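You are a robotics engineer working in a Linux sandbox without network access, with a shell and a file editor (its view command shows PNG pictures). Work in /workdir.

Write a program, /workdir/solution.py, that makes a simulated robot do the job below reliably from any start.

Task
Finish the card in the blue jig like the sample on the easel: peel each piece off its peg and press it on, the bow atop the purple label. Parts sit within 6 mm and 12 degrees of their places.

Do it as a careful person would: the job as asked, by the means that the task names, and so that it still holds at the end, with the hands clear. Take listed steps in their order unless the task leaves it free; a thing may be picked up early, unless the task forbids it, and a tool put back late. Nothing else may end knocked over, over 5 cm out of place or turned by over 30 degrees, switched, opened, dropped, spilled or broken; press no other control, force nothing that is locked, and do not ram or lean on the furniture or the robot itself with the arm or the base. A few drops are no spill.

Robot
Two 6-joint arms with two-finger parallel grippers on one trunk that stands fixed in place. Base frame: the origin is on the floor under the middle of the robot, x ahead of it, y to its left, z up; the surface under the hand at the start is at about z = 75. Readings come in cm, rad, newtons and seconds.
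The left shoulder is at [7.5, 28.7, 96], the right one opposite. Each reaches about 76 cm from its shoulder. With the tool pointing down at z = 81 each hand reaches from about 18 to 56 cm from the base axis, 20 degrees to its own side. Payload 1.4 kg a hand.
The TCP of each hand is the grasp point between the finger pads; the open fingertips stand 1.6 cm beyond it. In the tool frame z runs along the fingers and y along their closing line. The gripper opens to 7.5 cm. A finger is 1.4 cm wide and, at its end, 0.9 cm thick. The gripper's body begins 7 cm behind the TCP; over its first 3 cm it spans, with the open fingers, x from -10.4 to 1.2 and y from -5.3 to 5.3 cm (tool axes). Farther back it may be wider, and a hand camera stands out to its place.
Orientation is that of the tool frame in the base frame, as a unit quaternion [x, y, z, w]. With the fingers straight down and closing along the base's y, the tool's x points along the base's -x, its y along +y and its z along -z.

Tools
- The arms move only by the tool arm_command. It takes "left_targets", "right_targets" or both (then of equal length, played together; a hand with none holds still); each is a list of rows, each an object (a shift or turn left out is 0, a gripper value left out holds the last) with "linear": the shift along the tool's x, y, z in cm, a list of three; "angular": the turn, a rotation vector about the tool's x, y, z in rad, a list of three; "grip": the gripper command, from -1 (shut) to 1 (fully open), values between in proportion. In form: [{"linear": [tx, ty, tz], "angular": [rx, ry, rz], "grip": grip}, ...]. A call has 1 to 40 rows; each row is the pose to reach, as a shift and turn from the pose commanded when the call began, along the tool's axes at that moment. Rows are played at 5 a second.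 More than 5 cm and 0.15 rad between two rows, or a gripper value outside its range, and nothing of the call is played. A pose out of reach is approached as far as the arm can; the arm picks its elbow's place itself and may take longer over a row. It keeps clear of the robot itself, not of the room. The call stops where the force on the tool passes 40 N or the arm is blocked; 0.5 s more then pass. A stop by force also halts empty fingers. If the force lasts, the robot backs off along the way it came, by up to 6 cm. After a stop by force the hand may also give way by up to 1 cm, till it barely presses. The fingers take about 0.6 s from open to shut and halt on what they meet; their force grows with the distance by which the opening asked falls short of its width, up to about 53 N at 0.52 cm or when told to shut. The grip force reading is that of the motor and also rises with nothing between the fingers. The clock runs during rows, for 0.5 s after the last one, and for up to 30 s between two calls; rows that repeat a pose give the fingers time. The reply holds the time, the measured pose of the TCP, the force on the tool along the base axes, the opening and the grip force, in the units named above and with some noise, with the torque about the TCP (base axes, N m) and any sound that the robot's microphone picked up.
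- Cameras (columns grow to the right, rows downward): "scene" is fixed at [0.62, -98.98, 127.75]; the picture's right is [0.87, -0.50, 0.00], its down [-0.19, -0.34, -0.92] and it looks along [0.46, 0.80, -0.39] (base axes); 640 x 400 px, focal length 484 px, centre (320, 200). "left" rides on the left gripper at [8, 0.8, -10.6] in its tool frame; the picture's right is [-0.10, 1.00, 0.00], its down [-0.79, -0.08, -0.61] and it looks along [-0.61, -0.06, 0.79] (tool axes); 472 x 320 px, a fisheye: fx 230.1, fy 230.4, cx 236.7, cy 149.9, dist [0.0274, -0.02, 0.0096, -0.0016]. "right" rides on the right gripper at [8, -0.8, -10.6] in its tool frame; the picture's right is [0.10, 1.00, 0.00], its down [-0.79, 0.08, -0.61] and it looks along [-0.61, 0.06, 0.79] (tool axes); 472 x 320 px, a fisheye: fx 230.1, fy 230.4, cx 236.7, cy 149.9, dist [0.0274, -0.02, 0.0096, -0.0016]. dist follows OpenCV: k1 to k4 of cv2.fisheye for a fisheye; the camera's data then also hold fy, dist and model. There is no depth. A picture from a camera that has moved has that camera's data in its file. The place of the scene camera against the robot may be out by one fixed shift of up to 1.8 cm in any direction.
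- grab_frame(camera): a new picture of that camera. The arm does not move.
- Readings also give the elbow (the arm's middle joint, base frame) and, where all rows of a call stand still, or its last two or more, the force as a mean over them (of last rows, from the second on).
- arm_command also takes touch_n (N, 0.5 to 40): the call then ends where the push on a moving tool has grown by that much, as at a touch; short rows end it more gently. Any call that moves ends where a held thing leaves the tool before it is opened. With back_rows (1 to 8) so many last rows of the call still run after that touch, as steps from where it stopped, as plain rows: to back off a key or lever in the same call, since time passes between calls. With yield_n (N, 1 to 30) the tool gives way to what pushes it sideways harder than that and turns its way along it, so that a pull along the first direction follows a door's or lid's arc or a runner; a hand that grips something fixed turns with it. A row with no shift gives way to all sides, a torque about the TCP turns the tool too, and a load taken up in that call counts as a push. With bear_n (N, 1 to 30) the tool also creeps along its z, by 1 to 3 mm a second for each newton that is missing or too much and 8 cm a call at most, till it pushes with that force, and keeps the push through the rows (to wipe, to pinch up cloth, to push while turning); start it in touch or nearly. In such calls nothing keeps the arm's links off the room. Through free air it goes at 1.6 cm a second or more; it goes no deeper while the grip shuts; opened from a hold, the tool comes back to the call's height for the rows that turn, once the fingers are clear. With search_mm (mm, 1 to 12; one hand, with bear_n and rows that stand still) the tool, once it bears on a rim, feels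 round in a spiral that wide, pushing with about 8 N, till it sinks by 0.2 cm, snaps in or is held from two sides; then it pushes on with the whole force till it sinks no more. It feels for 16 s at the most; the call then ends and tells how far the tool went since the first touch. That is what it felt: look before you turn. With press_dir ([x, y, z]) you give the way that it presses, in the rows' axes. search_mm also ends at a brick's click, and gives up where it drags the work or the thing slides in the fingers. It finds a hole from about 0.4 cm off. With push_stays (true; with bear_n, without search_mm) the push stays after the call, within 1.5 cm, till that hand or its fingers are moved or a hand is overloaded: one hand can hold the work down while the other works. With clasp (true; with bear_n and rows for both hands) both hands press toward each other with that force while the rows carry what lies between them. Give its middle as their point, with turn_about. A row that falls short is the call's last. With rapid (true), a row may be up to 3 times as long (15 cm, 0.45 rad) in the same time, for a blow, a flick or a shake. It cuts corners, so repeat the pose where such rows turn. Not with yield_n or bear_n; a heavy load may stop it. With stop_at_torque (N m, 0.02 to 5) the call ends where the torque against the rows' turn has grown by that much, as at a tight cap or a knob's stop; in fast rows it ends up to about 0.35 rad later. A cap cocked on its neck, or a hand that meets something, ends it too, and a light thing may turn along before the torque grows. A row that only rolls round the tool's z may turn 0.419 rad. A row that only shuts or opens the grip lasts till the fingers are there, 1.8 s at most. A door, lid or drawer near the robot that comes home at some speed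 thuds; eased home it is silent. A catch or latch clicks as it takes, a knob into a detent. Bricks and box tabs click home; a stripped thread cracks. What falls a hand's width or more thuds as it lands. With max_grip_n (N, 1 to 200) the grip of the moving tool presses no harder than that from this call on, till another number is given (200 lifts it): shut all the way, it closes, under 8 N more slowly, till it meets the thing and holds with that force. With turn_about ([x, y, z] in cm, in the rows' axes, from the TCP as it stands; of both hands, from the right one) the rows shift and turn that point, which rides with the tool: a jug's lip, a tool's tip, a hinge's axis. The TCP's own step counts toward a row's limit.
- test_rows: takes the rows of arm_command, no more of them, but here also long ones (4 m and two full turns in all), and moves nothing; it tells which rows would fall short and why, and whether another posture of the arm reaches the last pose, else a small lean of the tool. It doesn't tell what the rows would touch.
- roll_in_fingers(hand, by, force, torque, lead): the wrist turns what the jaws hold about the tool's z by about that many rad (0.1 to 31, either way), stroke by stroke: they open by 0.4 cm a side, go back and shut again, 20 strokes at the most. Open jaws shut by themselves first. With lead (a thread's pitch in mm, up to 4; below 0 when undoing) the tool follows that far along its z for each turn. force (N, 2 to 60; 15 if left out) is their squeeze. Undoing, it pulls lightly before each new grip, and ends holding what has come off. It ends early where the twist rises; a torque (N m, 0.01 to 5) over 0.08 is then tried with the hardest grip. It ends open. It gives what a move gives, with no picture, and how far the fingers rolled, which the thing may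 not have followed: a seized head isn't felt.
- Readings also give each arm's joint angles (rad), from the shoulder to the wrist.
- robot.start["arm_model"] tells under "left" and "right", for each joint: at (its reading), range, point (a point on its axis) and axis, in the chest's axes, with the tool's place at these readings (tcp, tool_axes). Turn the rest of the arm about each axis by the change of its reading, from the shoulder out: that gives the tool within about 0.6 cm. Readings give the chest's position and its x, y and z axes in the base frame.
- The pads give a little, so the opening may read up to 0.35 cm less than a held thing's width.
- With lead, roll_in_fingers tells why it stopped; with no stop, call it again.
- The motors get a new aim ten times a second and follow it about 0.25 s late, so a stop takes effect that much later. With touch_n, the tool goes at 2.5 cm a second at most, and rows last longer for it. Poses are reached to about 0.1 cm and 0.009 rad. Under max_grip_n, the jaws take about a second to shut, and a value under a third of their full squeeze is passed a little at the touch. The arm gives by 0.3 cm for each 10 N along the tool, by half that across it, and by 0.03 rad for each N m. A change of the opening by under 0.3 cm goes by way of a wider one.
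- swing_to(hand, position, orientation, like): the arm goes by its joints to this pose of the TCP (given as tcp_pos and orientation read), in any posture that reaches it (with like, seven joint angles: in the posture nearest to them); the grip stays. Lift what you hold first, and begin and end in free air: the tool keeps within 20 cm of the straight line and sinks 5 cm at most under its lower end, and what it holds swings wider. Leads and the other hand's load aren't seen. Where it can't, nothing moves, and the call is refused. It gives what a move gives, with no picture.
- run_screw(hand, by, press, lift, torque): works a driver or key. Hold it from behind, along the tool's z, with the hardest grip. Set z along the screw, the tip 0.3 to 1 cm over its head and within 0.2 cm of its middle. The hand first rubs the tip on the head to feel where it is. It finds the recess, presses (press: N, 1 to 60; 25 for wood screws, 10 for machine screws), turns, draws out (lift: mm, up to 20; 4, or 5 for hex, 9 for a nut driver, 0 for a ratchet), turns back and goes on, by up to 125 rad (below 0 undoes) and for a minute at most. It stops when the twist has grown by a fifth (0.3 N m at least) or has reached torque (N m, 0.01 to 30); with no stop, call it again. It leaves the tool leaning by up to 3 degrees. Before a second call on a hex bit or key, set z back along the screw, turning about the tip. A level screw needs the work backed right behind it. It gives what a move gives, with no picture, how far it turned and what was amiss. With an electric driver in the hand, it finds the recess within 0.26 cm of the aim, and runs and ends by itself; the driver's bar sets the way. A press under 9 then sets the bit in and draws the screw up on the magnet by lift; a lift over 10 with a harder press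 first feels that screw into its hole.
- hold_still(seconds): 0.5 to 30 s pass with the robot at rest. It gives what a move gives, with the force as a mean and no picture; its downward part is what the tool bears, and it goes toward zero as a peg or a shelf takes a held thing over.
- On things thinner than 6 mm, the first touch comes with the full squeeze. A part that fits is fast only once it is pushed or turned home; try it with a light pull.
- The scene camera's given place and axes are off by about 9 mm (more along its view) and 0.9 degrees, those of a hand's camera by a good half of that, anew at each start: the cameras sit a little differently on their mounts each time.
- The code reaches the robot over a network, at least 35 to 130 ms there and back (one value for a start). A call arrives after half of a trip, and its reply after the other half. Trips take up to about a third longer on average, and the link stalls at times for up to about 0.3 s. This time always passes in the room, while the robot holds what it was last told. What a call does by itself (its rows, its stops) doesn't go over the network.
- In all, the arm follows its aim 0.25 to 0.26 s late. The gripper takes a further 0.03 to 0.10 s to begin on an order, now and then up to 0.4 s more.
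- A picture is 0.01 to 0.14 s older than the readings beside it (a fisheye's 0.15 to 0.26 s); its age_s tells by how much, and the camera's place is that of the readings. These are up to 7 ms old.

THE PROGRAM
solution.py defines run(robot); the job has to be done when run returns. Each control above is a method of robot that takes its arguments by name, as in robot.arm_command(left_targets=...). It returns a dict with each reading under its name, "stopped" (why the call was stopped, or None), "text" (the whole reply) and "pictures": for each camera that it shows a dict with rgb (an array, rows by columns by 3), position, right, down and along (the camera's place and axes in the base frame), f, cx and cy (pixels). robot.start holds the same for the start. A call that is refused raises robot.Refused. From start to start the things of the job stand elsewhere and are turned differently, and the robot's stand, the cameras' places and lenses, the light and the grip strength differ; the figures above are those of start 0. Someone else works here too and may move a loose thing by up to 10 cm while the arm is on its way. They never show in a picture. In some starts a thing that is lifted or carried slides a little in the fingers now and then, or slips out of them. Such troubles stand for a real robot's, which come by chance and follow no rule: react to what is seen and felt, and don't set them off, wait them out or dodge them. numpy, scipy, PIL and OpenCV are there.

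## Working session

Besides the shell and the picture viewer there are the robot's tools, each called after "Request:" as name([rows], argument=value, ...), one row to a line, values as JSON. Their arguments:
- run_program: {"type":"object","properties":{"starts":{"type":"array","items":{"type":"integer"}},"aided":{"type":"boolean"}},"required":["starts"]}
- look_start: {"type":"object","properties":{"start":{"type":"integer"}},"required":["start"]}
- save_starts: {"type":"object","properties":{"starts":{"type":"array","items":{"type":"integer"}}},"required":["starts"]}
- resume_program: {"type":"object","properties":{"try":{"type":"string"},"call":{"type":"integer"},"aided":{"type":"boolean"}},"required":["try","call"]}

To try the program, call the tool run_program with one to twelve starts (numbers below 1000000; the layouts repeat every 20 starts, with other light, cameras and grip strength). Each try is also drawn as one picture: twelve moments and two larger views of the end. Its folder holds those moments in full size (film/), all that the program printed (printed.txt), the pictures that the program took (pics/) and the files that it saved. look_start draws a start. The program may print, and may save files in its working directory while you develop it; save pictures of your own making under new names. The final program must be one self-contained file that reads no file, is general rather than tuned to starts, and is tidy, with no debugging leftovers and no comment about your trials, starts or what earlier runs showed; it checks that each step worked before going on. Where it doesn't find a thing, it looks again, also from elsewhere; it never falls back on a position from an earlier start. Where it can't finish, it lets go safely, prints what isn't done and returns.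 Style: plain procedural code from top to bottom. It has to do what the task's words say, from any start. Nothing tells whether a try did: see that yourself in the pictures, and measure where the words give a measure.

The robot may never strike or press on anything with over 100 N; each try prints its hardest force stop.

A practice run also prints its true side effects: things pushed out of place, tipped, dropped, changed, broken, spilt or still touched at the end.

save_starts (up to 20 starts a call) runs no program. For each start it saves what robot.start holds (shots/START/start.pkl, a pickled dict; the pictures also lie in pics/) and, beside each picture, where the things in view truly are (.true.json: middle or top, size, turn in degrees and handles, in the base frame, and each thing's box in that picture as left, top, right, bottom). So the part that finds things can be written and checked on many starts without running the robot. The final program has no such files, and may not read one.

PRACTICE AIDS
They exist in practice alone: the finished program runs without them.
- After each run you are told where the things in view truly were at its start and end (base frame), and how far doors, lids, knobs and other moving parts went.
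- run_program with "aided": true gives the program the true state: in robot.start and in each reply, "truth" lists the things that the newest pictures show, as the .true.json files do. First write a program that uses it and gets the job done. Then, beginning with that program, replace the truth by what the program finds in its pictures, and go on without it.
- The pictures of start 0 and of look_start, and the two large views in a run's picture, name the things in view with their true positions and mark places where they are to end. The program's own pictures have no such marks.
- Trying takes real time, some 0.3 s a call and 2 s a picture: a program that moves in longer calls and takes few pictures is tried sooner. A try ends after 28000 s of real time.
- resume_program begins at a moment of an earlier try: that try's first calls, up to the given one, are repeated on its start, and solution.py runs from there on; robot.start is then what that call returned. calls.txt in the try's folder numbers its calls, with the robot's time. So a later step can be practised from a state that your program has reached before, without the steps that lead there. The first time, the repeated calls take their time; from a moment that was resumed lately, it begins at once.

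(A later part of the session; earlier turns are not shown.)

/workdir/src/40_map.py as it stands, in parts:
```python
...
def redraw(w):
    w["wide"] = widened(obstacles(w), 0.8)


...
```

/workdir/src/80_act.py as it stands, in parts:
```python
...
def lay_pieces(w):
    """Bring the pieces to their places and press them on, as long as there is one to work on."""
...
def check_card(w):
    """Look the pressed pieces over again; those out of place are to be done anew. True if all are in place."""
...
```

View /tmp/v.png

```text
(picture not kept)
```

```bash
cd /workdir; cat src/70_plan.py; cat src/logbot.py
```

```text
# ---------------------------------------------------------------- planning a grasp

def rise(heights, poses, gaps):
    """How far the poses must rise for the fingers to be free at all these gaps."""
    return np.max([-clearance(heights, poses, finger_points(g)).min(-1) for g in gaps], 0).clip(0)


def grasps(piece, at, heights, makeshift=False):
    """The ways to grip a piece at a pose; with makeshift, also the poorer ones that a tight spot may call for."""
    frames, widths, costs = grips_of(piece["name"], piece["outline"], makeshift)
    leans = np.radians(np.arange(-24, 37, 4)) if makeshift else LEANS
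    rolls = [1, 0] if at[2, 2] < 0.995 else [1]
    index, lean, roll, spare = combinations(np.arange(len(frames)), leans, rolls, [1.3, 0.7])
    frames, width = at @ frames[index], widths[index]
    slope, yaw = np.arcsin(frames[:, 2, 1]), np.arctan2(-frames[:, 0, 1], frames[:, 1, 1])
    R = spin(yaw) @ turn(np.outer(slope * roll, [1, 0, 0])) @ pointing_down(0, lean)
    corner = 0.45 * np.clip(lean / 0.35, -1, 1)
    underside = frames[:, :3, 3] - piece["face"] * at[:3, 2]
    sink = np.where(width < KNOT, -0.22, -0.13) if piece["name"] == "bow" else np.full(len(width), 0.2)
    poses = pose(R, underside - corner[:, None] * R[:, :, 0] - sink[:, None] * UP)
    skewed = width / 2 * np.abs(np.sin(slope)) * (1 - roll)
    poses[:, 2, 3] -= skewed
    opening = np.minimum(width + spare, FULL_GAP)
    higher = rise(heights, poses, [opening, width])
    poses[:, 2, 3] += higher
    bite = min(piece["thick"], 0.62) + sink - np.maximum(0, higher - 0.2 * np.abs(np.sin(lean)))
    cost = costs[index] + 3 * np.abs(lean) + 14 * lean ** 2 + 1.0 * (spare < 1) + 12 * np.maximum(0, 0.4 - bite)
    ledge = rise(heights, raised(poses, -0.25), [width]) - rise(heights, raised(poses, -0.25), [opening + 1])
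    near = rise(widened(heights, 0.2), poses, [opening, width]).clip(0, 0.5)
    cost += 3 * skewed + 2 * np.abs(slope) + 12 * ledge.clip(0) + 4 * near
    ways = {"pose": poses, "width": width, "opening": opening, "grounded": higher > 0.15, "cost": cost}
    return {key: values[bite > 0.24] for key, values in ways.items()}


def releases(w, hand, held, width, places, heights):
    """For each hold (the piece in the tool's axes) and each place: the tool's pose, the fall left, and the cost."""
    poses = places @ inv(held)[:, None]
    width = np.broadcast_to(width[:, None], poses.shape[:2])
    fall = rise(heights, poses, [width, width + 0.7])
    poses[..., 2, 3] += fall
    return poses, fall, effort(w, hand, poses) + 4 * fall + 20 * np.maximum(0, fall - 0.6)


def wobble(width):
    """A cost for bringing the bow to its goal by the knot, where it can turn between the pads."""
    return 6.0 * (width < KNOT)


def waiting_places(w, piece, heights):
    """Free, level places beside the card where a piece can be gripped anew, and the cost of going on from each."""
    points = lattice(np.arange(9, 42.0), np.arange(-9, 19.0)).reshape(-1, 3)
    points = points[np.argsort(np.linalg.norm(carry(w["station"], points)[:, :2] - [36, 0], axis=1))]
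    places = flat(points[:, :1], points[:, 1:2], 0, np.radians(np.arange(0, 360, 30)))
    rim = along_rim(piece["outline"], 0.6)
    rim *= 1 + 0.7 / np.linalg.norm(rim, axis=1)[:, None]
    around = height_at(heights, carry(places, np.concatenate([0.3 * rim, 0.7 * rim, rim])))
    places[..., 2, 3] = around.max(-1) + piece["face"]
    free, chosen = (np.ptp(around, axis=-1) < 0.05) & (around.max(-1) < 0.7), []
    for i in np.flatnonzero(free.sum(1) > 3):
        if len(chosen) < 14 and all(np.linalg.norm(points[i] - points[j]) > 3.5 for j in chosen):
            chosen.append(i)
    places = places[chosen][free[chosen]]
    level = flat(0, 0, piece["face"])
    ways = grasps(piece, level, np.zeros(MAP_SHAPE))
    held, onward = inv(ways["pose"]) @ level, 14 + 0.1 * places[:, 0, 3]
    for hand in HANDS:
        laying = releases(w, hand, held, ways["width"], piece["aims"], heights)[2].min(1)
        cost = ways["cost"] + wobble(ways["width"]) + laying
        order = [i for i in np.argsort(cost) if cost[i] < 12 and ways["opening"][i] > ways["width"][i] + 1][:30]
        if order and len(places):
            poses = places @ inv(held[order])[:, None]
            gaps = [ways[key][order, None] + np.zeros(len(places)) for key in ("opening", "width")]
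            cramped = rise(heights, poses, gaps)
            onward = np.minimum(onward, (cost[order, None] + effort(w, hand, poses) + 20 * cramped).min(0))
    for earlier in piece["waits"]:
        miss = difference(places, earlier)
        onward += 3 + 10 * ((np.linalg.norm(miss[:, 3:], axis=1) < 3) & (np.abs(miss[:, 2]) < 0.4))
    return places, onward


def best_delivery(w, piece, options, heights, ready):
    """Among options (hand, holds, widths, costs), the cheapest way to the goal or else to a waiting place."""
    best = {"cost": np.inf}
    for final in (True, False) if ready else (False,):
        if best["cost"] < 7:
            break
        places, onward = (piece["aims"], 0) if final else waiting_places(w, piece, heights)
        for hand, held, width, cost in options:
            order = np.argsort(cost)[:5000 // max(1, len(places))]
            order = order[cost[order] < np.inf]
            if len(order) and len(places):
                _, fall, total = releases(w, hand, held[order], width[order], places, heights)
                total += cost[order, None] + onward + (wobble(width[order, None]) if final else 4)
                total[fall > (0.75 if final else 1.5)] = np.inf
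                i, j = np.unravel_index(total.argmin(), total.shape)
                if total[i, j] < best["cost"]:
                    best = {"cost": total[i, j], "hand": hand, "index": order[i], "place": places[j], "final": final,
                            "fall": fall[i, j]}
    return best if best["cost"] < np.inf else None


def retrial(piece, hand, poses):
    """A cost for poses like those from which this hand has failed at the piece."""
    cost = np.zeros(len(poses))
    for failed_hand, failed in piece["failed"]:
        angle, distance = np.linalg.norm(difference(poses, failed).reshape(-1, 2, 3), axis=2).T
        if hand == failed_hand:
            cost += 2 * ((angle < 0.4) & (distance < 1.5)) + 2 * ((angle < 0.06) & (distance < 0.3))
    return cost


def choose_grasp(w, piece, ready):
    """The hand and the grasp that bring a piece nearest to its goal, or None."""
    heights, found = widened(obstacles(w, piece), 0.15), []
    for makeshift in (False, True):
        ways, options = grasps(piece, piece["pose"], heights, makeshift), []
        for hand in HANDS if len(ways["cost"]) else []:
            cost = ways["cost"] + effort(w, hand, ways["pose"]) + 0.5 * blindness(w, hand, ways["pose"])
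            cost += retrial(piece, hand, ways["pose"])
            options.append((hand, inv(ways["pose"]) @ piece["pose"], ways["width"], cost))
        best = best_delivery(w, piece, options, heights, ready)
        if best:
            found.append({key: values[best["index"]] for key, values in ways.items()} | best)
            if best["cost"] < 11:
                break
    return min(found, key=lambda grasp: grasp["cost"], default=None)


def peg_strokes(heights):
    """The strokes over a peg that have room before it and a level place beyond, and the hand's lean in each."""
    peg, yaw, lean = combinations(np.arange(len(PEGS)), np.radians(np.arange(0, 360, 15)), PEG_LEANS)
    way, height, share = PEG_STROKE.T
    frames = flat(*np.array(PEGS)[peg].T, 0, yaw)[:, None] @ flat(-np.outer(np.sign(lean), way), 0, height)
    strokes = frames @ pose(pointing_down(0, np.outer(lean, share)), np.zeros(3))
    area = lattice(*2 * [np.linspace(-2.2, 2.2, 9)]).reshape(-1, 3)
    before, beyond = (height_at(heights, carry(frames[:, end], area)) for end in (0, -1))
    free = (before.max(1) < 1.1) & (np.ptp(beyond, axis=1) < 0.05) & (rise(heights, strokes, [3.0]).max(1) < 0.1)
    return strokes[free], lean[free]


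def choose_turning(w, piece):
    """The hand, the grasp and the stroke that turn a piece over best, or None.

    The piece is to hang steeply and far enough to meet the peg; fingers that cannot straddle the peg pass over it."""
    heights, found = widened(obstacles(w, piece), 0.15), []
    ways, (strokes, lean) = grasps(piece, piece["pose"], heights), peg_strokes(heights)
    held = inv(ways["pose"]) @ piece["pose"]
    rim, slant = carry(held, piece["outline"]), np.arcsin(held[:, 0, 2])
    corner = 0.45 * np.clip(slant / 0.35, -1, 1)
    ends = np.sign(lean)[:, None, None] * (rim[..., 0] + corner[:, None]) / np.cos(slant)[:, None]
    reach = ends.max(-1)
    aside = np.average(rim[..., 1] + 0 * ends, -1, ends > reach[..., None] - 0.3)
    straddle = ways["width"] / 2 - np.abs(aside) > 1.1
    awkward = 25 * (1.3 - np.abs(lean[:, None] + slant)).clip(0) + 10 * (2.4 - 0.9 * straddle - reach).clip(0)
    for hand in HANDS if awkward.size else []:
        cost = ways["cost"] + effort(w, hand, ways["pose"]) + retrial(piece, hand, ways["pose"])
        cost = np.where(reach < 3.3, cost + effort(w, hand, strokes).max(1)[:, None] + awkward, np.inf)
        j, i = np.unravel_index(cost.argmin(), cost.shape)
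        stroke = strokes[j] @ flat(0, -aside[j, i], 0)
        stroke[:-1, 2, 3] -= 0.5 * straddle[j, i]
        stroke[:2, 2, 3] = np.maximum(stroke[:2, 2, 3], reach[j, i] + 0.6)
        found.append(dict({key: values[i] for key, values in ways.items()}, hand=hand, cost=cost[j, i], stroke=stroke))
    return min((grasp for grasp in found if grasp["cost"] < np.inf), key=lambda grasp: grasp["cost"], default=None)

import pickle, sys, time, functools, traceback
NAMES={'moon':'moon sticker','label':'round label sticker','pumpkin':'pumpkin sticker','bat':'bat sticker','banner':'banner sticker','bow':'ribbon bow','easel':'sample easel'}
np.set_printoptions(precision=2,suppress=True,linewidth=220)
def say(*a):
    with open('log.txt','a') as f: print(*a,file=f)
def show(T):
    if T is None: return 'None'
    return '(%.2f %.2f %.2f y%.0f t%.0f)'%(*T[:3,3],np.degrees(heading(T)),np.degrees(np.arccos(min(1,abs(T[2,2])))))
class LogBot:
    def __init__(s,robot):
        s.r=robot; s.truth={}; s.n=0; s.upd(robot.start); s.w=None
    def upd(s,r):
        for t in r.get('truth') or []:
            old=s.truth.get(t['name']); s.truth[t['name']]=t
            if old and 'button' not in t['name'] and t['name'] not in [v for k,v in NAMES.items() if k!='easel'] and np.linalg.norm(np.array(old['centre'])-t['centre'])>0.25: say('MOVED',t['name'],old['centre'],t['centre'],'#%d'%s.n)
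    def true(s,n):
        t=s.truth.get(NAMES[n]); c=s.truth.get('bare black card')
        if not t or not c: return ''
        p=np.array(t['centre'])-c['centre']
        return 'true(%.1f %.1f %.1f y%.0f t%.0f)'%(-p[1],p[0],t['centre'][2]-75,(t['yaw']+270)%360-180,t['tilt'])
    def __getattr__(s,k): return getattr(s.r,k)
    def grab_frame(s,**k):
        r=s.r.grab_frame(**k); s.n+=1; s.upd(r); return r
    def hold_still(s,**k):
        r=s.r.hold_still(**k); s.n+=1; return r
    def arm_command(s,**k):
        r=s.r.arm_command(**k); s.n+=1; s.upd(r); h='left' if 'left_targets' in k else 'right'; rows=k[h+'_targets']
        extra=[l for l in r['text'].split('\n') if l and not l.startswith(('left_','right_','t:','chest','left joints','right joints','truth','head pan','stops so'))]
        q=np.array(r[h+'_joint angles']); T=true_tips(s.w,h,q)[0] if s.w else np.eye(4)
        say('    #%d'%s.n,h[0],'n%d'%len(rows),np.array(rows[-1].get('linear',[])),*['%s=%s'%(a[:5],b) for a,b in k.items() if 'targets' not in a and 'dir' not in a],'->',show(T),'F',np.round(r.get(h+'_mean force',r[h+'_contact_force'])).astype(int),'gap',r[h+'_finger_gap'],r[h+'_gripper_force'],(r['stopped'] or '')[:40],str(extra)[:200] if extra else '')
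        return r
def wrap(name,before=None,after=None):
    f=globals()[name]
    def g(*a,**k):
        if before: before(*a,**k)
        r=f(*a,**k)
        if after: after(r,*a,**k)
        return r
    globals()[name]=g
VIEWS=[]
def _view(v,w,*a):
    v['n']=w['robot'].n
    say('   look #%d'%v['n'],v['hand'][0],'agree %d'%v['agree'],show(v['tips']),'rest',w['fit'][v['hand']]['rest']*[57,57,57,1,1,1])
    VIEWS.append({k:(x.astype(np.uint8) if k=='free' else x) for k,x in v.items() if k not in('image','maps')})
_new=new_world
def new_world(robot):
    global WORLD
    bot=LogBot(robot); WORLD=w=_new(bot); bot.w=w; return w
wrap('look',None,_view)
wrap('find_station',None,lambda r,w:say('STATION',show(w['station']),r and [v['agree'] for v in r]))
wrap('find_easel',None,lambda r,w:say('EASEL',show(w['easel']),w['robot'].true('easel')))
wrap('search',lambda w:say('SEARCH',[n for n,p in w['pieces'].items() if p['pose'] is None]),lambda r,w:[say('  found',n,show(p['pose']),w['robot'].true(n)) for n,p in w['pieces'].items() if not p['pressed']])
wrap('measure',None,lambda r,w,p:say('MEASURE',p['name'],'try',p['tries'],r,show(p['pose']),w['robot'].true(p['name']),'miss %.2f %.0f'%misplacement(p) if r else '','#%d'%w['robot'].n))
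wrap('choose_grasp',None,lambda g,w,p,ready:say('GRASP',p['name'],'ready',ready,g and '%s cost %.1f final %d fall %.2f w %.1f/%.1f lean %d %s'%(g['hand'],g['cost'],g['final'],g['fall'],g['width'],g['opening'],np.degrees(np.arcsin(-g['pose'][2,0])),show(g['pose']))))
wrap('hover_over',None,lambda r,w,h,p,g:say('  hover',show(r),show(p['pose']),w['robot'].true(p['name'])))
wrap('card_rim_seen',None,lambda r,*a:say('  rim',r))
wrap('peel',None,lambda r,*a:say('PEEL',r))
wrap('touch_down',None,lambda r,*a:say('  touch %.2f'%r))
wrap('in_hand',None,lambda r,w,h,p,held:say('  held',show(held),'->',show(r),'gap',gap(w,h),'at',show(None if r is None else tips(w,h)@r),w['robot'].true(p['name'])))
wrap('pick',None,lambda r,w,p,g:say('PICK',p['name'],'ok' if r is not None else 'FAILED','#%d'%w['robot'].n))
wrap('put_down',lambda w,h,p,held,way:say('  put to',show(way['place']),'fall %.2f'%way['fall']),lambda r,w,h,p,*a:say('PUT',p['name'],'ok' if r else 'FAILED',show(p['pose']),'#%d'%w['robot'].n))
wrap('sweep',lambda w,h,p,held,way:say('  sweep from',show(way['place']),way['fall']),lambda r,w,h,*a:say('PEEL swept#%d'%w['robot'].n))
wrap('choose_turning',None,lambda g,w,p:say('GRASP',p['name'],'ready turn',g and '%s cost %.1f final 0 fall 0 w %.1f/%.1f lean %d %s'%(g['hand'],g['cost'],g['width'],g['opening'],np.degrees(np.arcsin(-g['pose'][2,0])),show(g['pose'])),g and [show(T) for T in g['stroke']],g and np.degrees(np.arcsin(-g['stroke'][0,2,0]))))
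wrap('turn_over',None,lambda r,w,p:say('PEEL turned',p['name'],w['robot'].true(p['name']),'#%d'%w['robot'].n))
wrap('tails_up',None,lambda r,w,v,p:say('  tails',r,w['robot'].true('bow')))
wrap('press',None,lambda r,w,p:say('PRESS',p['name'],r,'#%d'%w['robot'].n))
wrap('travel',None,lambda r,w,h,g:r or say('  TRAVEL FAILED',h,show(g)))
wrap('check_card',None,lambda r,w:[say('CHECK',n,p['pressed'],show(p['pose']),w['robot'].true(n)) for n,p in w['pieces'].items()])
_fit=fit_piece
def fit_piece(w,views,piece,prior,spread,*a):
    r=_fit(w,views,piece,prior,spread,*a)
    if spread[0]<0.1 and len(views)==1: say('   fit',piece['name'],show(r[0]),r[1],r[2])
    return r
_run=run
def run(robot):
    t0=time.time()
    try: _run(robot)
    except BaseException: say('CRASH',traceback.format_exc()); raise
    finally:
        w=WORLD; say('END calls',w['robot'].n,'t',w['reading']['t'],'real %.0f'%(time.time()-t0))
        pickle.dump(dict(views=VIEWS,**{k:w[k] for k in ('station','mount','fit','easel')},start={k:v for k,v in robot.start.items() if k!='pictures'}),open('views.pkl','wb'))
```

```bash
cd /workdir; sed -n '452,470p;500,510p' runs/070_start302/calls.txt | tr '\n' ';'; tail -2 runs/070_start302/calls.txt; cat build.sh; cat src/dev.py; cat src/50_survey.py; sed -n 1,168p src/45_pieces.py | cut -c1-150
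```

```text
452 906.0 s arm_command;453 908.0 s arm_command;454 909.2 s arm_command;455 912.8 s arm_command;456 913.9 s hold_still;457 914.0 s grab_frame;458 921.2 s arm_command;459 922.3 s hold_still;460 922.3 s grab_frame;461 936.2 s arm_command;462 941.4 s arm_command;463 943.4 s arm_command;464 944.4 s hold_still;465 944.5 s grab_frame;466 946.5 s arm_command;467 947.6 s hold_still;468 947.7 s grab_frame;469 949.5 s arm_command;470 951.4 s arm_command;500 1009.5 s grab_frame;501 1011.6 s arm_command;502 1014.2 s arm_command;503 1016.2 s arm_command;504 1018.2 s arm_command;505 1019.3 s hold_still;506 1019.4 s grab_frame;507 1022.7 s arm_command;508 1024.7 s arm_command;509 1026.1 s arm_command;510 1029.7 s arm_command;778 1804.8 s grab_frame
779 1810.7 s arm_command
#!/bin/bash
cd /workdir; cat src/[0-9]*.py $( [ -n "$1" ] && echo src/logbot.py src/$1.py ) > solution.py; python -m py_compile solution.py



# ---------------------------------------------------------------- looking round

def park(w, hand):
    travel(w, hand, inv(w["station"]) @ pose(pointing_down(0.0), [32, 38 * HANDS[hand], TABLE_Z + 22]))
    w["at_work"].discard(hand)


def take_turn(w, hand):
    """Clear the other hand away before this one works."""
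    for other in w["at_work"] - {hand}:
        park(w, other)
    w["at_work"].add(hand)


def look_at(w, point, distance, earlier=(), way=-UP):
    """Look at a point from the best viewpoint of either hand, well aside from earlier views. Gives the view or None."""
    yaw, lean, ahead, aside = combinations(np.radians(np.arange(0, 360, 15)), LEANS, [0.26, 0.45], [-0.35, 0, 0.35])
    R = pointing_down(yaw, lean)
    sight = (R @ turn(np.c_[aside, -ahead, 0 * ahead]))[:, :, 2]
    eye, options = point - distance * sight, []
    lines = point - np.multiply.outer(np.arange(2, distance), sight)
    cost = 3 * (np.maximum(0, np.arccos(sight @ way) - 0.35) + ahead + np.abs(aside))
    cost += 4 * (lines[..., 2] < height_at(w["wide"], lines)).any(0)
    cost += sum(weight * ~in_sight(w, eye, point - [0, beyond, 0]) for beyond, weight in [(0, 20), (0.8, 4), (1.6, 2)])
    for view in earlier:
        line = point - view["camera"][:3, 3]
        cost += 10 * np.maximum(0, 0.6 - np.arccos(np.clip(sight @ line / np.linalg.norm(line), -1, 1)))
    for hand in HANDS:
        poses = pose(R, eye - R @ w["mount"][hand][:3, 3])
        turning = np.arccos(np.clip(R[:, :, 1] @ tips(w, hand)[:3, 1], -1, 1))
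        total = cost + effort(w, hand, poses) + blindness(w, hand, poses) + 0.25 * turning
        total += 1.5 * (hand not in w["at_work"])
        total[headroom(w, poses, hand) < 1.2] = np.inf
        options.append((total.min(), hand, poses[total.argmin()]))
    total, hand, goal = min(options, key=lambda option: option[0])
    if total == np.inf:
        return None
    take_turn(w, hand)
    travel(w, hand, goal)
    return look(w, hand)


def fitted_station(w, views):
    """The card's frame in the base frame, such that the fingertips were where the motors read them."""
    read = np.array([read_tips(w, v["hand"], v["q"])[0][:3, 3] for v in views])
    seen = np.array([v["tips"][:3, 3] for v in views])
    a, b = ((p - p.mean(0)) @ [1, 1j, 0] for p in (read, seen))
    yaw = np.angle((a * b.conj()).sum() + np.exp(1j * heading(w["station"])))
    return flat(*(read.mean(0) - spin(yaw) @ seen.mean(0) - SAG * UP), yaw)


def find_station(w):
    """Calibrate both cameras and find the card's frame. Gives the pictures taken, or None."""
    views = [as_view(w, hand, w["start"]) for hand in HANDS]
    for stops in FIRST_LOOKS:
        for hand, side in HANDS.items():
            for x, y, yaw in stops:
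                glide(w, hand, pose(pointing_down(side * yaw), [x, side * y, TABLE_Z + 21]), 4.0)
                rest(w, hand)
                views.append(snap(w, hand))
        if not all([calibrate_mount(w, hand, [v for v in views if v["hand"] == hand]) for hand in HANDS]):
            continue
        guesses = [guess_station(w, view) for view in views]
        order = np.argsort([-guess[0] for guess in guesses])
        w["station"], first = guesses[order[0]][1], views[order[0]]
        if place_view(w, first)["agree"] >= 200:
            for _ in range(2):
                w["station"] = fitted_station(w, [v for v in views if v.get("agree", 0) >= 100])
                w["fit"] = {hand: blank_fit() for hand in HANDS}
                for index in order:
                    place_view(w, views[index])
            if all(w["fit"][hand]["views"] for hand in HANDS):
                return views
        w["station"], w["fit"] = np.eye(4), {hand: blank_fit() for hand in HANDS}
    return None


def easel_match(w, views, easels):
    """For each pose of the easel, how well the views show the sample on it (up to 1)."""
    rim = along_rim(box(*PLATES[0][2]), 1.0)
    marks = [("yellow", 0.4, oval(*PIECES["moon"][4][:2], 2.6, 2.6)[::4], 0.4),
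             ("orange", 0.4, oval(*PIECES["banner"][4][:2], 1.8, 0.5)[::4], 0.2),
             ("dark", 0.0, 0.88 * rim, 0.4), ("dark", 0.0, 1.08 * rim, -0.4)]
    face, score = easels @ pose(turn([SAMPLE_SLOPE, 0, 0]), SAMPLE_MIDDLE), 0
    for colour, height, points, weight in marks:
        points, seen, shown = carry(face, np.c_[points, np.full(len(points), height)]), 0, 2
        for view in views:
            pixels = project(view, view["camera"], points)
            seen += sample(cv2.GaussianBlur(colour_maps(w, view)[colour], (0, 0), 2) * view["free"], pixels).sum(1)
            shown += sample(view["free"], pixels).sum(1)
        score += weight * seen / shown
    return score


def find_easel(w):
    """Find where the easel stands, so that the hands can work beside it."""
    views, best = [], np.array([-17.0, 3.0, -0.1])
    for way in [(0, 0.45, -0.89), (0.2, 0.3, -0.93), (-0.3, 0.5, -0.81), (0, 0.1, -0.99)]:
        views += filter(None, [look_at(w, np.array([*best[:2], 7.0]), 24, way=np.array(way))])
        found = np.array([-18.0, 5.0, -0.1])
        for step, counts in [(1.0, (8, 14, 10)), (0.25, (4, 4, 4))]:
            offsets = np.stack(np.meshgrid(*(np.arange(-n, n + 1) for n in counts)), -1).reshape(-1, 3)
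            x, y, yaw = (found + step * offsets * [1, 1, 0.08]).T
            match = easel_match(w, views, flat(x, y, 0, yaw))
            found = np.c_[x, y, yaw][np.argmax(match)]
        if np.max(match) > 0.2 and np.linalg.norm(found - best) < 1.0:
            w["easel"] = flat(found[0], found[1], 0, found[2])
            break
        best = found
    draw_maps(w)


def new_world(robot):
    return {"robot": robot, "start": robot.start, "reading": robot.start, "station": np.eye(4), "mount": {},
            "edges": station_edges(), "fit": {hand: blank_fit() for hand in HANDS}, "easel": None, "load": {},
            "at_work": set(HANDS), "searched": {}, "pieces": {name: new_piece(name) for name in PIECES}}


# ---------------------------------------------------------------- the pieces
# A piece's frame lies in the middle of its upper side, with x to its right and y to its top.

def mirrored(half):
    return np.array(half + [(-x, y) for x, y in half[::-1]], float)


BAT = mirrored([(0.15, 0.78), (0.42, 1.25), (0.45, 0.41), (0.76, 0.5), (1.28, 1.22), (1.93, 0.74), (2.21, -0.39),
                (1.79, -0.2), (1.42, -0.78), (1.01, -0.5), (0.64, -1.05), (0.41, -0.92), (0.2, -1.22)])
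BOW = mirrored([(0.3, 0.58), (1.5, 0.95), (1.65, 0.95), (1.65, -0.07), (0.7, -0.05), (1.52, -0.52), (1.17, -0.6),
                (1.1, -0.96), (0.35, -0.1)])
BOW_LOOPS = np.c_[mirrored([(0.3, 0.58), (1.5, 0.95), (1.7, 0.95), (1.7, -0.1)]), np.zeros(8)]
BANNER = mirrored([(2.45, 0.79), (2.15, 0), (2.45, -0.79)])
CARD = np.c_[box(*PLATES[0][2]), np.full(4, PLATES[0][3])]

# In the order of work: coloured parts, white border, thickness, height of the face, and place (x, y, on what).
PIECES = {
    "bat": ({"navy": BAT}, 0.17, 0.4, 0.4, (2.04, -1.89, [])),
    "banner": ({"orange": BANNER}, 0.03, 0.4, 0.4, (2.04, -4.84, [])),
    "pumpkin": ({"orange": oval(0, -1.58, 1.72, 1.14), "lilac": oval(-0.09, 0.29, 1.27, 0.84),
                 "green": oval(0, 1.62, 0.87, 0.64)}, 0.18, 0.4, 0.4, (-2.66, -3.16, [])),
    "moon": ({"yellow": oval(0, 0, 2.93, 2.93)}, 0.02, 0.4, 0.4, (0.16, 3.19, [])),
    "label": ({"purple": oval(0, 0, 1.78, 1.78)}, 0.02, 0.4, 0.4, (0.56, 2.9, ["moon"])),
    "bow": ({"ribbon": BOW}, 0.05, 0.8, 0.28, (0.56, 3.83, ["moon", "label"]))}
ROUND = ("moon", "label")
# Only the bow, held across its knot or a loop, is narrower than this.
KNOT = 1.4

# Where the others can be gripped: the turn of the closing line from the piece's y (degrees), a point on it, and a cost.
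GRIPS = {"pumpkin": [(90, 0, -1.4, 0.4), (0, 0.05, 1.4, 0.6)], "bat": [(90, 0, -0.1, 0), (0, 0, 0, 0)],
         "banner": [(0, 0, 0, 0), (0, -1.2, 0, 0.4), (0, 1.2, 0, 0.4), (90, 0, 0, 0)],
         "bow": [(90, 0, 0.3, 0), (0, 0, 0, 0.8)]}

# Lettering that tells which way up a piece lies: top left corner, cell size (below 0 for dark ink), and ink.
LETTERING = {
    "label": ((-1.0, 0.2), 0.08, [
        "                          ",
        "   ...            .+      ",
        "  .+++           .#+.     ",
        " .++++.          +#+      ",
        " .+++..... .  ...##+.     ",
        " .+#++###+++++#+####++..  ",
        ".+..+##################+. ",
        ".#+.+##++######+##++###+. ",
        " ++.+#+......+.......##.  ",
        " ....++             .++   ",
        "     ..             ...   ",
        "                          ",
        "              ...         ",
        "              +#.         ",
        "         .   .##.         ",
        "        ...  +#+   .      ",
        "  .....++.++.###..++++.   ",
        " .++++#+#++#####++#####.  ",
        " .+##+++#+#############.  ",
        " .+++...++++++...++.+++   ",
        "                          "]),
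    "banner": ((-1.8, 0.24), -0.06, [
        "                           ..             ...                ",
        " ... .... .++. .+.  ..   .++++......+....++##+.+++..++...+.  ",
        " .++.+++..+##+.+++ .++. .+#++#++++++##++++###++###+.+##++#+  ",
        " .#####+.+###+.+#+ .++...#+..+#+########++###++###..+#####+  ",
        " .######++####++#+ .++..+#+..+#++#######+++#+.+##+..+#####+  ",
        " .##++##+#####++#+..+#+.+#+++++.+#######+.+#++++#++.+#####+  ",
        " .++..+++#+++#++##+++#++.+##+++..+#+++#+..+#+..+#+..++.+##+  ",
        "  ... ..........++++.+.. ..++.   .......  .++.........  .+.  ",
        "                 ..                                          "])}


def touched(rim, angle, offset):
    """Where the two fingers meet a rim, along a closing line."""
    local = rim @ spin(np.radians(angle))
    span = local[np.abs(local[:, 0] - offset) < 0.7, 1]
    return np.array([span.min(), span.max()]) if len(span) else np.full(2, np.nan)


def grips_of(name, outline, makeshift):
    """Frames with y along a closing line, and for each the piece's width there and a cost.

    With makeshift, any two nearly parallel sides will do."""
    rim, grips = along_rim(BOW_LOOPS if name == "bow" else outline, 0.05), []
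    ways = [(angle, 0, 0) for angle in range(0, 180, 15)] if name in ROUND else \
        [(angle + skew, spin(np.radians(angle + skew))[:2, 0] @ (x, y), cost + (skew / 9) ** 2)
         for angle, x, y, cost in GRIPS[name] for skew in (0, -7, 7, -14, 14)]
    if makeshift:
        for angle, offset in product(range(0, 180, 5), np.arange(-1.2, 1.3, 0.4)):
            low, high = (touched(rim, angle, offset + 0.45) - touched(rim, angle, offset - 0.45)) / 0.9
            if abs(high - low) < 0.6 and abs(high + low) < 2.0:
                ways.append((angle, offset, 1 + 8 * abs(high - low) + 2 * abs(high + low) + 2 * abs(offset)))
    for angle, offset, cost in ways:
        span = touched(rim, angle, offset)
        grips += [(flat(0, 0, 0, np.radians(angle)) @ flat(offset, span.mean(), 0, half), np.ptp(span), cost)
                  for half in (0, np.pi)]
    return [np.array(column) for column in zip(*grips)]


def new_piece(name):
    """A piece's shape and goal, and what is known of it and has been tried with it."""
    parts, border, thick, face, (x, y, base) = PIECES[name]
    grid = lattice(*2 * [np.linspace(-3.6, 3.6, 73)])
    depth = {colour: np.array([[cv2.pointPolygonTest(np.float32(outline), (p[0], p[1]), True) for p in row]
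                               for row in grid], np.float32) for colour, outline in parts.items()}
    corners = np.concatenate([*parts.values(), [(0.1, 2.75), (1.6, -0.28)] if name == "pumpkin" else [(0, 0)]])
    hull = cv2.convexHull(np.float32(corners[:, None] + oval(0, 0, border, border)).reshape(-1, 2))
    hull = cv2.approxPolyDP(hull, 0.02, True)[:, 0]
    outline = np.c_[hull, np.zeros(len(hull))]
    back = depth if name == "bow" else {"pale": np.max(list(depth.values()), 0) + np.float32(border)}
    goal = flat(x, y, PLATES[0][3] + sum(PIECES[below][2] for below in base) + face)
    aims = goal @ flat(0, 0, 0, np.radians(np.arange(0, 360, 20 if name == "moon" else 360)))
    return {"name": name, "grid": grid, "sides": (depth, back), "outline": outline, "thick": thick, "face": face,
            "base": base, "goal": goal, "aims": aims, "stroke": 0.0, "pose": None, "face_down": False, "last": None,
            "pressed": False, "hemmed": False, "tries": 0, "setbacks": 0, "failed": [], "waits": [], "refuted": []}


def upper_side(piece):
    """For each colour of the side that is up, how deep within it each point of the piece's grid lies."""
    return piece["sides"][piece["face_down"]]


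def overlap(piece, at, margin, other):
    """The corners of the area that the other piece shares with the piece, laid at a pose and widened by a margin."""
    rim = carry(at, piece["outline"])[:, None, :2] + oval(0, 0, margin, margin)
    outline = carry(other["pose"], other["outline"])[:, :2]
    area, corners = cv2.intersectConvexConvex(cv2.convexHull(np.float32(rim).reshape(-1, 2)), np.float32(outline))
    return corners[:, 0] if area > 0.1 else None


def on_card(piece):
    return overlap(piece, piece["pose"], 0.0, {"pose": np.eye(4), "outline": CARD}) is not None


def unlike_card(w, view, tints, dark):
    """0 where the picture shows the bare card, whose black is redder than the bow's, and 1 elsewhere."""
    moon, rims = w["pieces"]["moon"], [along_rim(CARD * [1.02, 1.02, 1], 1.0)]
    if moon["pressed"]:
        rims.append(carry(moon["goal"], moon["outline"]))
    outlines = [project(view, view["camera"], rim).round().astype(np.int32) for rim in rims]
    bare = cv2.fillPoly(np.zeros(dark.shape, np.uint8), outlines, 1) * view["free"] > 0
    red = cv2.GaussianBlur(tints[..., 0], (0, 0), 0.8)
    level = np.median(np.r_[red[bare & (dark > 0.8)], 0.0])
    return np.where(bare, np.clip((level - red - 0.03) / 0.07, 0, 1), 1).astype(np.float32)


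def colour_maps(w, view):
    """For each colour, how surely each pixel shows it; under "table", which pixels count."""
    if "maps" not in view:
        tints = tint(cv2.GaussianBlur(view["image"], (0, 0), 0.5))
        odds = np.array([np.exp(-((tints - tint(np.minimum(view["gain"] * rgb, 255))) ** 2).sum(-1) / 0.02)
                         for rgb in COLOURS.values()])
        maps = dict(zip(COLOURS, odds / (odds.sum(0) + 1e-3)))
        dark = maps["black"] + maps["card"]
        unlike = unlike_card(w, view, tints, dark)
        view["maps"] = dict(maps, dark=dark, ribbon=dark * unlike, navy=maps["navy"] + 0.7 * maps["black"] * unlike,
                            pale=maps["white"] + 0.7 * maps["grey"], table=np.float32(table_pixels(w, view)))
    return view["maps"]


def in_line(view, places, point, margin):
    """Whether the lines of sight to the places pass a point within a margin."""
    eye = view["camera"][:3, 3]
    return np.linalg.norm(np.cross(places - eye, point - eye), axis=-1) < margin * np.linalg.norm(places - eye, axis=-1)


def spot(w, view, piece, middle, reach, avoid):
    """The best match of a piece in the view, in a level area round a middle: score (up to 1) and pose."""
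    maps = colour_maps(w, view)
```

```bash
cd /workdir; cat src/40_map.py; grep -n "def look_at" -A45 src/*.py | cut -d- -f3- | head -80
```

```text
# ---------------------------------------------------------------- what is in the way

def paint(heights, outline, level):
    """Raise the height map to a level within an outline."""
    corners = ((outline[:, :2] - MAP_ORIGIN) / CELL).round().astype(np.int32)
    inside = cv2.fillPoly(np.zeros(MAP_SHAPE, np.uint8), [corners], 1) > 0
    heights[inside] = np.maximum(heights[inside], level)


def height_at(heights, points):
    cells = np.clip((points[..., :2] - MAP_ORIGIN) / CELL + 0.5, 0, np.array(MAP_SHAPE[::-1]) - 1).astype(int)
    return heights[cells[..., 1], cells[..., 0]]


def draw_maps(w):
    """Heights of what a piece can lie on (ground), and of all that the hand must keep off (fixed)."""
    w["ground"] = np.zeros(MAP_SHAPE, np.float32)
    for _, _, bounds, top, _ in PLATES:
        paint(w["ground"], box(*bounds), top)
    for x, y in PEGS:
        paint(w["ground"], oval(x, y, PEG_RADIUS, PEG_RADIUS), PEG_TOP)
    w["fixed"] = w["ground"].copy()
    for bounds, top in KEEP_OUT + [EASEL_ROOM] * (w["easel"] is None):
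        paint(w["fixed"], box(*bounds), top)
    for y in np.arange(-EASEL_Y, EASEL_Y, 0.4) if w["easel"] is not None else []:
        face = SAMPLE_MIDDLE[2] + (y - SAMPLE_MIDDLE[1]) * np.tan(SAMPLE_SLOPE)
        outline = np.c_[box(-EASEL_X, EASEL_X, y, EASEL_Y), np.zeros(4)]
        paint(w["fixed"], carry(w["easel"], outline), min(face + 2.5, EASEL_TOP))
    redraw(w)


def widened(heights, margin):
    size = 2 * round(margin / CELL) + 1
    return cv2.dilate(heights, cv2.getStructuringElement(cv2.MORPH_ELLIPSE, (size, size)))


def obstacles(w, but=None, loose=True):
    """Heights of the station and of the pieces, but for one; without loose, only of those that are pressed on."""
    heights = w["fixed"].copy()
    for piece in w["pieces"].values():
        if piece is not but and piece["pose"] is not None and (loose or piece["pressed"]):
            outline = carry(piece["pose"], piece["outline"])
            paint(heights, outline, outline[:, 2].max() + piece["thick"] - piece["face"])
    return heights


def redraw(w):
    w["wide"] = widened(obstacles(w), 0.8)


def body_points(hand, q):
    """Points round the gripper's body, its camera and the wrist's motor, which does not roll with the hand."""
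    body, motor = (np.concatenate([np.c_[rim, np.full(len(rim), -up)] for bounds, levels in parts for up in levels
                                   for rim in [along_rim(box(*bounds), 1.6)]]) for parts in (BODY, WRIST_MOTOR))
    motor = motor @ spin(-HANDS[hand] * q[..., 6]) + ROLL_AXIS
    return np.concatenate([np.broadcast_to(body, q.shape[:-1] + body.shape), motor], -2)


def finger_points(opening):
    """Points of both fingers' skins, the tips' first, for one opening or an array of openings."""
    levels = [lattice(np.linspace(back, front, count), np.linspace(0, thick, rows), -up).reshape(-1, 3)
              for up, back, front, thick, count, rows in FINGER_LEVELS]
    points = np.concatenate(levels)[:, None] + np.multiply.outer(opening, [0, 0.5, 0])[..., None, None, :]
    return (points * [[1, 1, 1], [1, -1, 1]]).reshape(np.shape(opening) + (-1, 3))


def clearance(heights, poses, points):
    """How far each point of the hand is above the height map, at each pose."""
    placed = carry(poses, points)
    return placed[..., 2] - height_at(heights, placed)


def headroom(w, poses, hand):
    """The least height of the hand, and of what it holds, above anything within a margin."""
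    body = body_points(hand, joints_for(w, hand, poses)[0])
    parts = [body, finger_points(gap(w, hand)), *filter(len, [w["load"].get(hand, [])])]
    return np.min([clearance(w["wide"], poses, points).min(-1) for points in parts], 0)


def slab_push(w, hand, q, spare=0.0):
    """How far ahead the hand must go from these joint angles to keep off the slab (below 0: it is clear)."""
    shell = [np.c_[box(*bounds), np.full(4, -up)] for bounds, levels in SHELL for up in levels]
    points = carry(read_tips(w, hand, q)[0], np.concatenate([finger_points(5.0), *shell]))
    apart = np.maximum(points[..., 2] - SLAB_TOP, SLAB_BOTTOM - points[..., 2]).clip(0)
    reach = (SLAB_SPARE + spare) ** 2 - apart ** 2
    return np.where(reach > 0, SLAB_FRONT + np.sqrt(np.abs(reach)) - points[..., 0], -9).max(-1)


def off_slab(w, hand, path, spare=0.0):
    """The poses, moved ahead as far as the slab asks."""
    push = maximum_filter1d(slab_push(w, hand, joints_for(w, hand, path)[0], spare).clip(0), 3)
    return pose(np.eye(3), push[:, None] * w["station"][0, :3]) @ path


def above(w, hand, goal, height):
    return off_slab(w, hand, raised(goal, height)[None])[0]


def effort(w, hand, poses):
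    """How awkward the poses are for an arm; inf where it cannot take them."""
    q, room = joints_for(w, hand, poses)
    push, across = slab_push(w, hand, q), -HANDS[hand] * (w["station"] @ poses)[..., 1, 3]
    cost = 10 * np.maximum(0, 0.2 - room) + 1.5 * np.maximum(0, push + 1) + 0.2 * np.maximum(0, across - 8)
    cost += 3 * np.maximum(0, 1.0 - q[..., 3]) + 15 * np.maximum(0, 0.7 - q[..., 3]) + 0.15 * np.abs(q[..., 6])
    cramped = clearance(w["wide"], poses, body_points(hand, q)).min(-1) < 0.4
    return np.where((room < 0) | (push > 0) | cramped, np.inf, cost)


def in_sight(w, eyes, points, spare=0.15):
    """Whether the robot's slab leaves the lines from eyes to points free."""
    eyes, points = (p @ w["station"][:3, :3].T + w["station"][:3, 3] for p in (eyes, points))
    shares = np.clip([(eyes[..., 2] - z) / (eyes[..., 2] - points[..., 2]) for z in (SLAB_BOTTOM, SLAB_TOP)], 0, 1)
    return (eyes[..., 0] + shares * (points[..., 0] - eyes[..., 0])).min(0) > SLAB_FRONT + SLAB_SPARE + spare


def blindness(w, hand, poses):
    """A cost for poses from which the camera sees too little of the station to tell where it is."""
    X = carry(inv(poses @ w["mount"][hand]), w["edges"][::4, :3])
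    shown = (np.abs(X[..., 0]) < 1.2 * X[..., 2]) & (np.abs(X[..., 1] + 0.1 * X[..., 2]) < 0.6 * X[..., 2])
    return 3 * np.maximum(0, 1 - shown.sum(-1) / 30)

    """Look at a point from the best viewpoint of either hand, well aside from earlier views. Gives the view or None."""
    yaw, lean, ahead, aside = combinations(np.radians(np.arange(0, 360, 15)), LEANS, [0.26, 0.45], [-0.35, 0, 0.35])
    R = pointing_down(yaw, lean)
    sight = (R @ turn(np.c_[aside, -ahead, 0 * ahead]))[:, :, 2]
    eye, options = point - distance * sight, []
    lines = point - np.multiply.outer(np.arange(2, distance), sight)
    cost = 3 * (np.maximum(0, np.arccos(sight @ way) - 0.35) + ahead + np.abs(aside))
    cost += 4 * (lines[..., 2] < height_at(w["wide"], lines)).any(0)
    cost += sum(weight * ~in_sight(w, eye, point - [0, beyond, 0]) for beyond, weight in [(0, 20), (0.8, 4), (1.6, 2)])
    for view in earlier:
        line = point - view["camera"][:3, 3]
        cost += 10 * np.maximum(0, 0.6 - np.arccos(np.clip(sight @ line / np.linalg.norm(line), -1, 1)))
    for hand in HANDS:
        poses = pose(R, eye - R @ w["mount"][hand][:3, 3])
        turning = np.arccos(np.clip(R[:, :, 1] @ tips(w, hand)[:3, 1], -1, 1))
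        total = cost + effort(w, hand, poses) + blindness(w, hand, poses) + 0.25 * turning
        total += 1.5 * (hand not in w["at_work"])
        total[headroom(w, poses, hand) < 1.2] = np.inf
        options.append((total.min(), hand, poses[total.argmin()]))
    total, hand, goal = min(options, key=lambda option: option[0])
    if total == np.inf:
        return None
    take_turn(w, hand)
    travel(w, hand, goal)
    return look(w, hand)


def fitted_station(w, views):
    """The card's frame in the base frame, such that the fingertips were where the motors read them."""
    read = np.array([read_tips(w, v["hand"], v["q"])[0][:3, 3] for v in views])
    seen = np.array([v["tips"][:3, 3] for v in views])
    a, b = ((p - p.mean(0)) @ [1, 1j, 0] for p in (read, seen))
    yaw = np.angle((a * b.conj()).sum() + np.exp(1j * heading(w["station"])))
    return flat(*(read.mean(0) - spin(yaw) @ seen.mean(0) - SAG * UP), yaw)


def find_station(w):
    """Calibrate both cameras and find the card's frame. Gives the pictures taken, or None."""
    views = [as_view(w, hand, w["start"]) for hand in HANDS]
    for stops in FIRST_LOOKS:
        for hand, side in HANDS.items():
            for x, y, yaw in stops:
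                glide(w, hand, pose(pointing_down(side * yaw), [x, side * y, TABLE_Z + 21]), 4.0)
                rest(w, hand)
                views.append(snap(w, hand))
```

```bash
cd /workdir; cat > src/bowonly.py <<'E'
def finish_card(w):
    for n,p in w['pieces'].items():
        if n!='bow': p.update(pose=p['goal'],pressed=True)
    redraw(w)
    lay_pieces(w); check_card(w)
E
./build.sh bowonly
```

```text
(no output)
```

Request:
resume_program(try="070_start302", call=463, aided=true)

```text
start 302: the program crashed; ended at 942 s after 0 calls; force stops 0; side effects: none; picture: runs/071_start302/film.png
truly, at the start (base frame, cm): moon sticker middle [44.8, 19.1, 76.0], turned -88.0 degrees; round label sticker middle [27.9, -3.0, 75.7], turned -57.0 degrees; pumpkin sticker middle [37.4, -1.1, 75.8], turned 16.0 degrees; bat sticker middle [30.5, 16.1, 75.7], turned -144.0 degrees; banner sticker middle [28.0, -9.6, 75.2], turned -170.0 degrees; ribbon bow middle [29.7, 10.5, 76.0], turned 22.0 degrees; bare black card middle [36.5, 26.0, 75.7], turned -90.0 degrees; sample easel middle [42.4, 41.5, 82.5], turned -91.0 degrees; glue stick cap middle [55.0, 24.5, 82.8], turned 90.0 degrees; glue stick middle [55.0, 24.5, 79.0], turned 90.0 degrees; punch lever middle [62.8, 6.5, 80.4], turned to -0.0 degrees (shut 0.0, open 17.0); circle punch middle [63.0, 6.5, 77.3], turned 90.0 degrees; purple card strip middle [67.0, 15.5, 75.0], turned 93.0 degrees
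truly, at the end (base frame, cm): moon sticker middle [39.7, 25.8, 76.0], turned -168.0 degrees; round label sticker middle [32.3, 3.9, 77.8], turned -138.0 degrees; pumpkin sticker middle [33.5, 28.6, 76.0], turned -89.0 degrees; bat sticker middle [34.5, 23.9, 76.0], turned -91.0 degrees; banner sticker middle [31.7, 23.8, 76.0], turned -90.0 degrees; ribbon bow middle [32.6, 3.7, 78.4], turned -126.0 degrees; sample easel middle [42.4, 41.5, 82.5], turned -91.0 degrees; bare black card middle [36.5, 26.0, 75.7], turned -90.0 degrees; circle punch middle [63.0, 6.5, 77.3], turned 90.0 degrees; punch lever middle [62.8, 6.5, 80.4], turned to -0.0 degrees (shut 0.0, open 17.0); glue stick middle [55.0, 24.5, 79.0], turned 90.0 degrees; glue stick cap middle [55.0, 24.5, 82.8], turned 90.0 degrees; purple card strip middle [67.0, 15.5, 75.0], turned 93.0 degrees; burnisher middle [73.0, -7.1, 75.2], turned 90.0 degrees; tablet middle [66.5, -22.4, 75.8], turned 90.0 degrees; button dish middle [75.5, 4.0, 76.2], turned 90.0 degrees
truly, parts that move: punch lever turns from 0 (shut) to 17 (open) degrees: -0 at the start, -0 to -0 on the way, -0 at the end; press crank turns from 0 (shut) to 1440 (open) degrees: 0 at the start, 0 to 0 on the way, 0 at the end; steel roller turns from -10 (shut) to 1100 (open) degrees: 0 at the start, 0 to 0 on the way, 0 at the end
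Traceback (most recent call last):
  File "solution.py", line 1790, in run
    try: _run(robot)
         ~~~~^^^^^^^
  File "solution.py", line 1705, in run
    if find_station(w):
       ~~~~~~~~~~~~^^^
  File "solution.py", line 1749, in g
    r=f(*a,**k)
  File "solution.py", line 983, in find_station
    views = [as_view(w, hand, w["start"]) for hand in HANDS]
             ~~~~~~~^^^^^^^^^^^^^^^^^^^^^
  File "solution.py", line 366, in as_view
    picture = reply["pictures"][hand]
              ~~~~~~~~~~~~~~~~~^^^^^^
KeyError: 'left'
```

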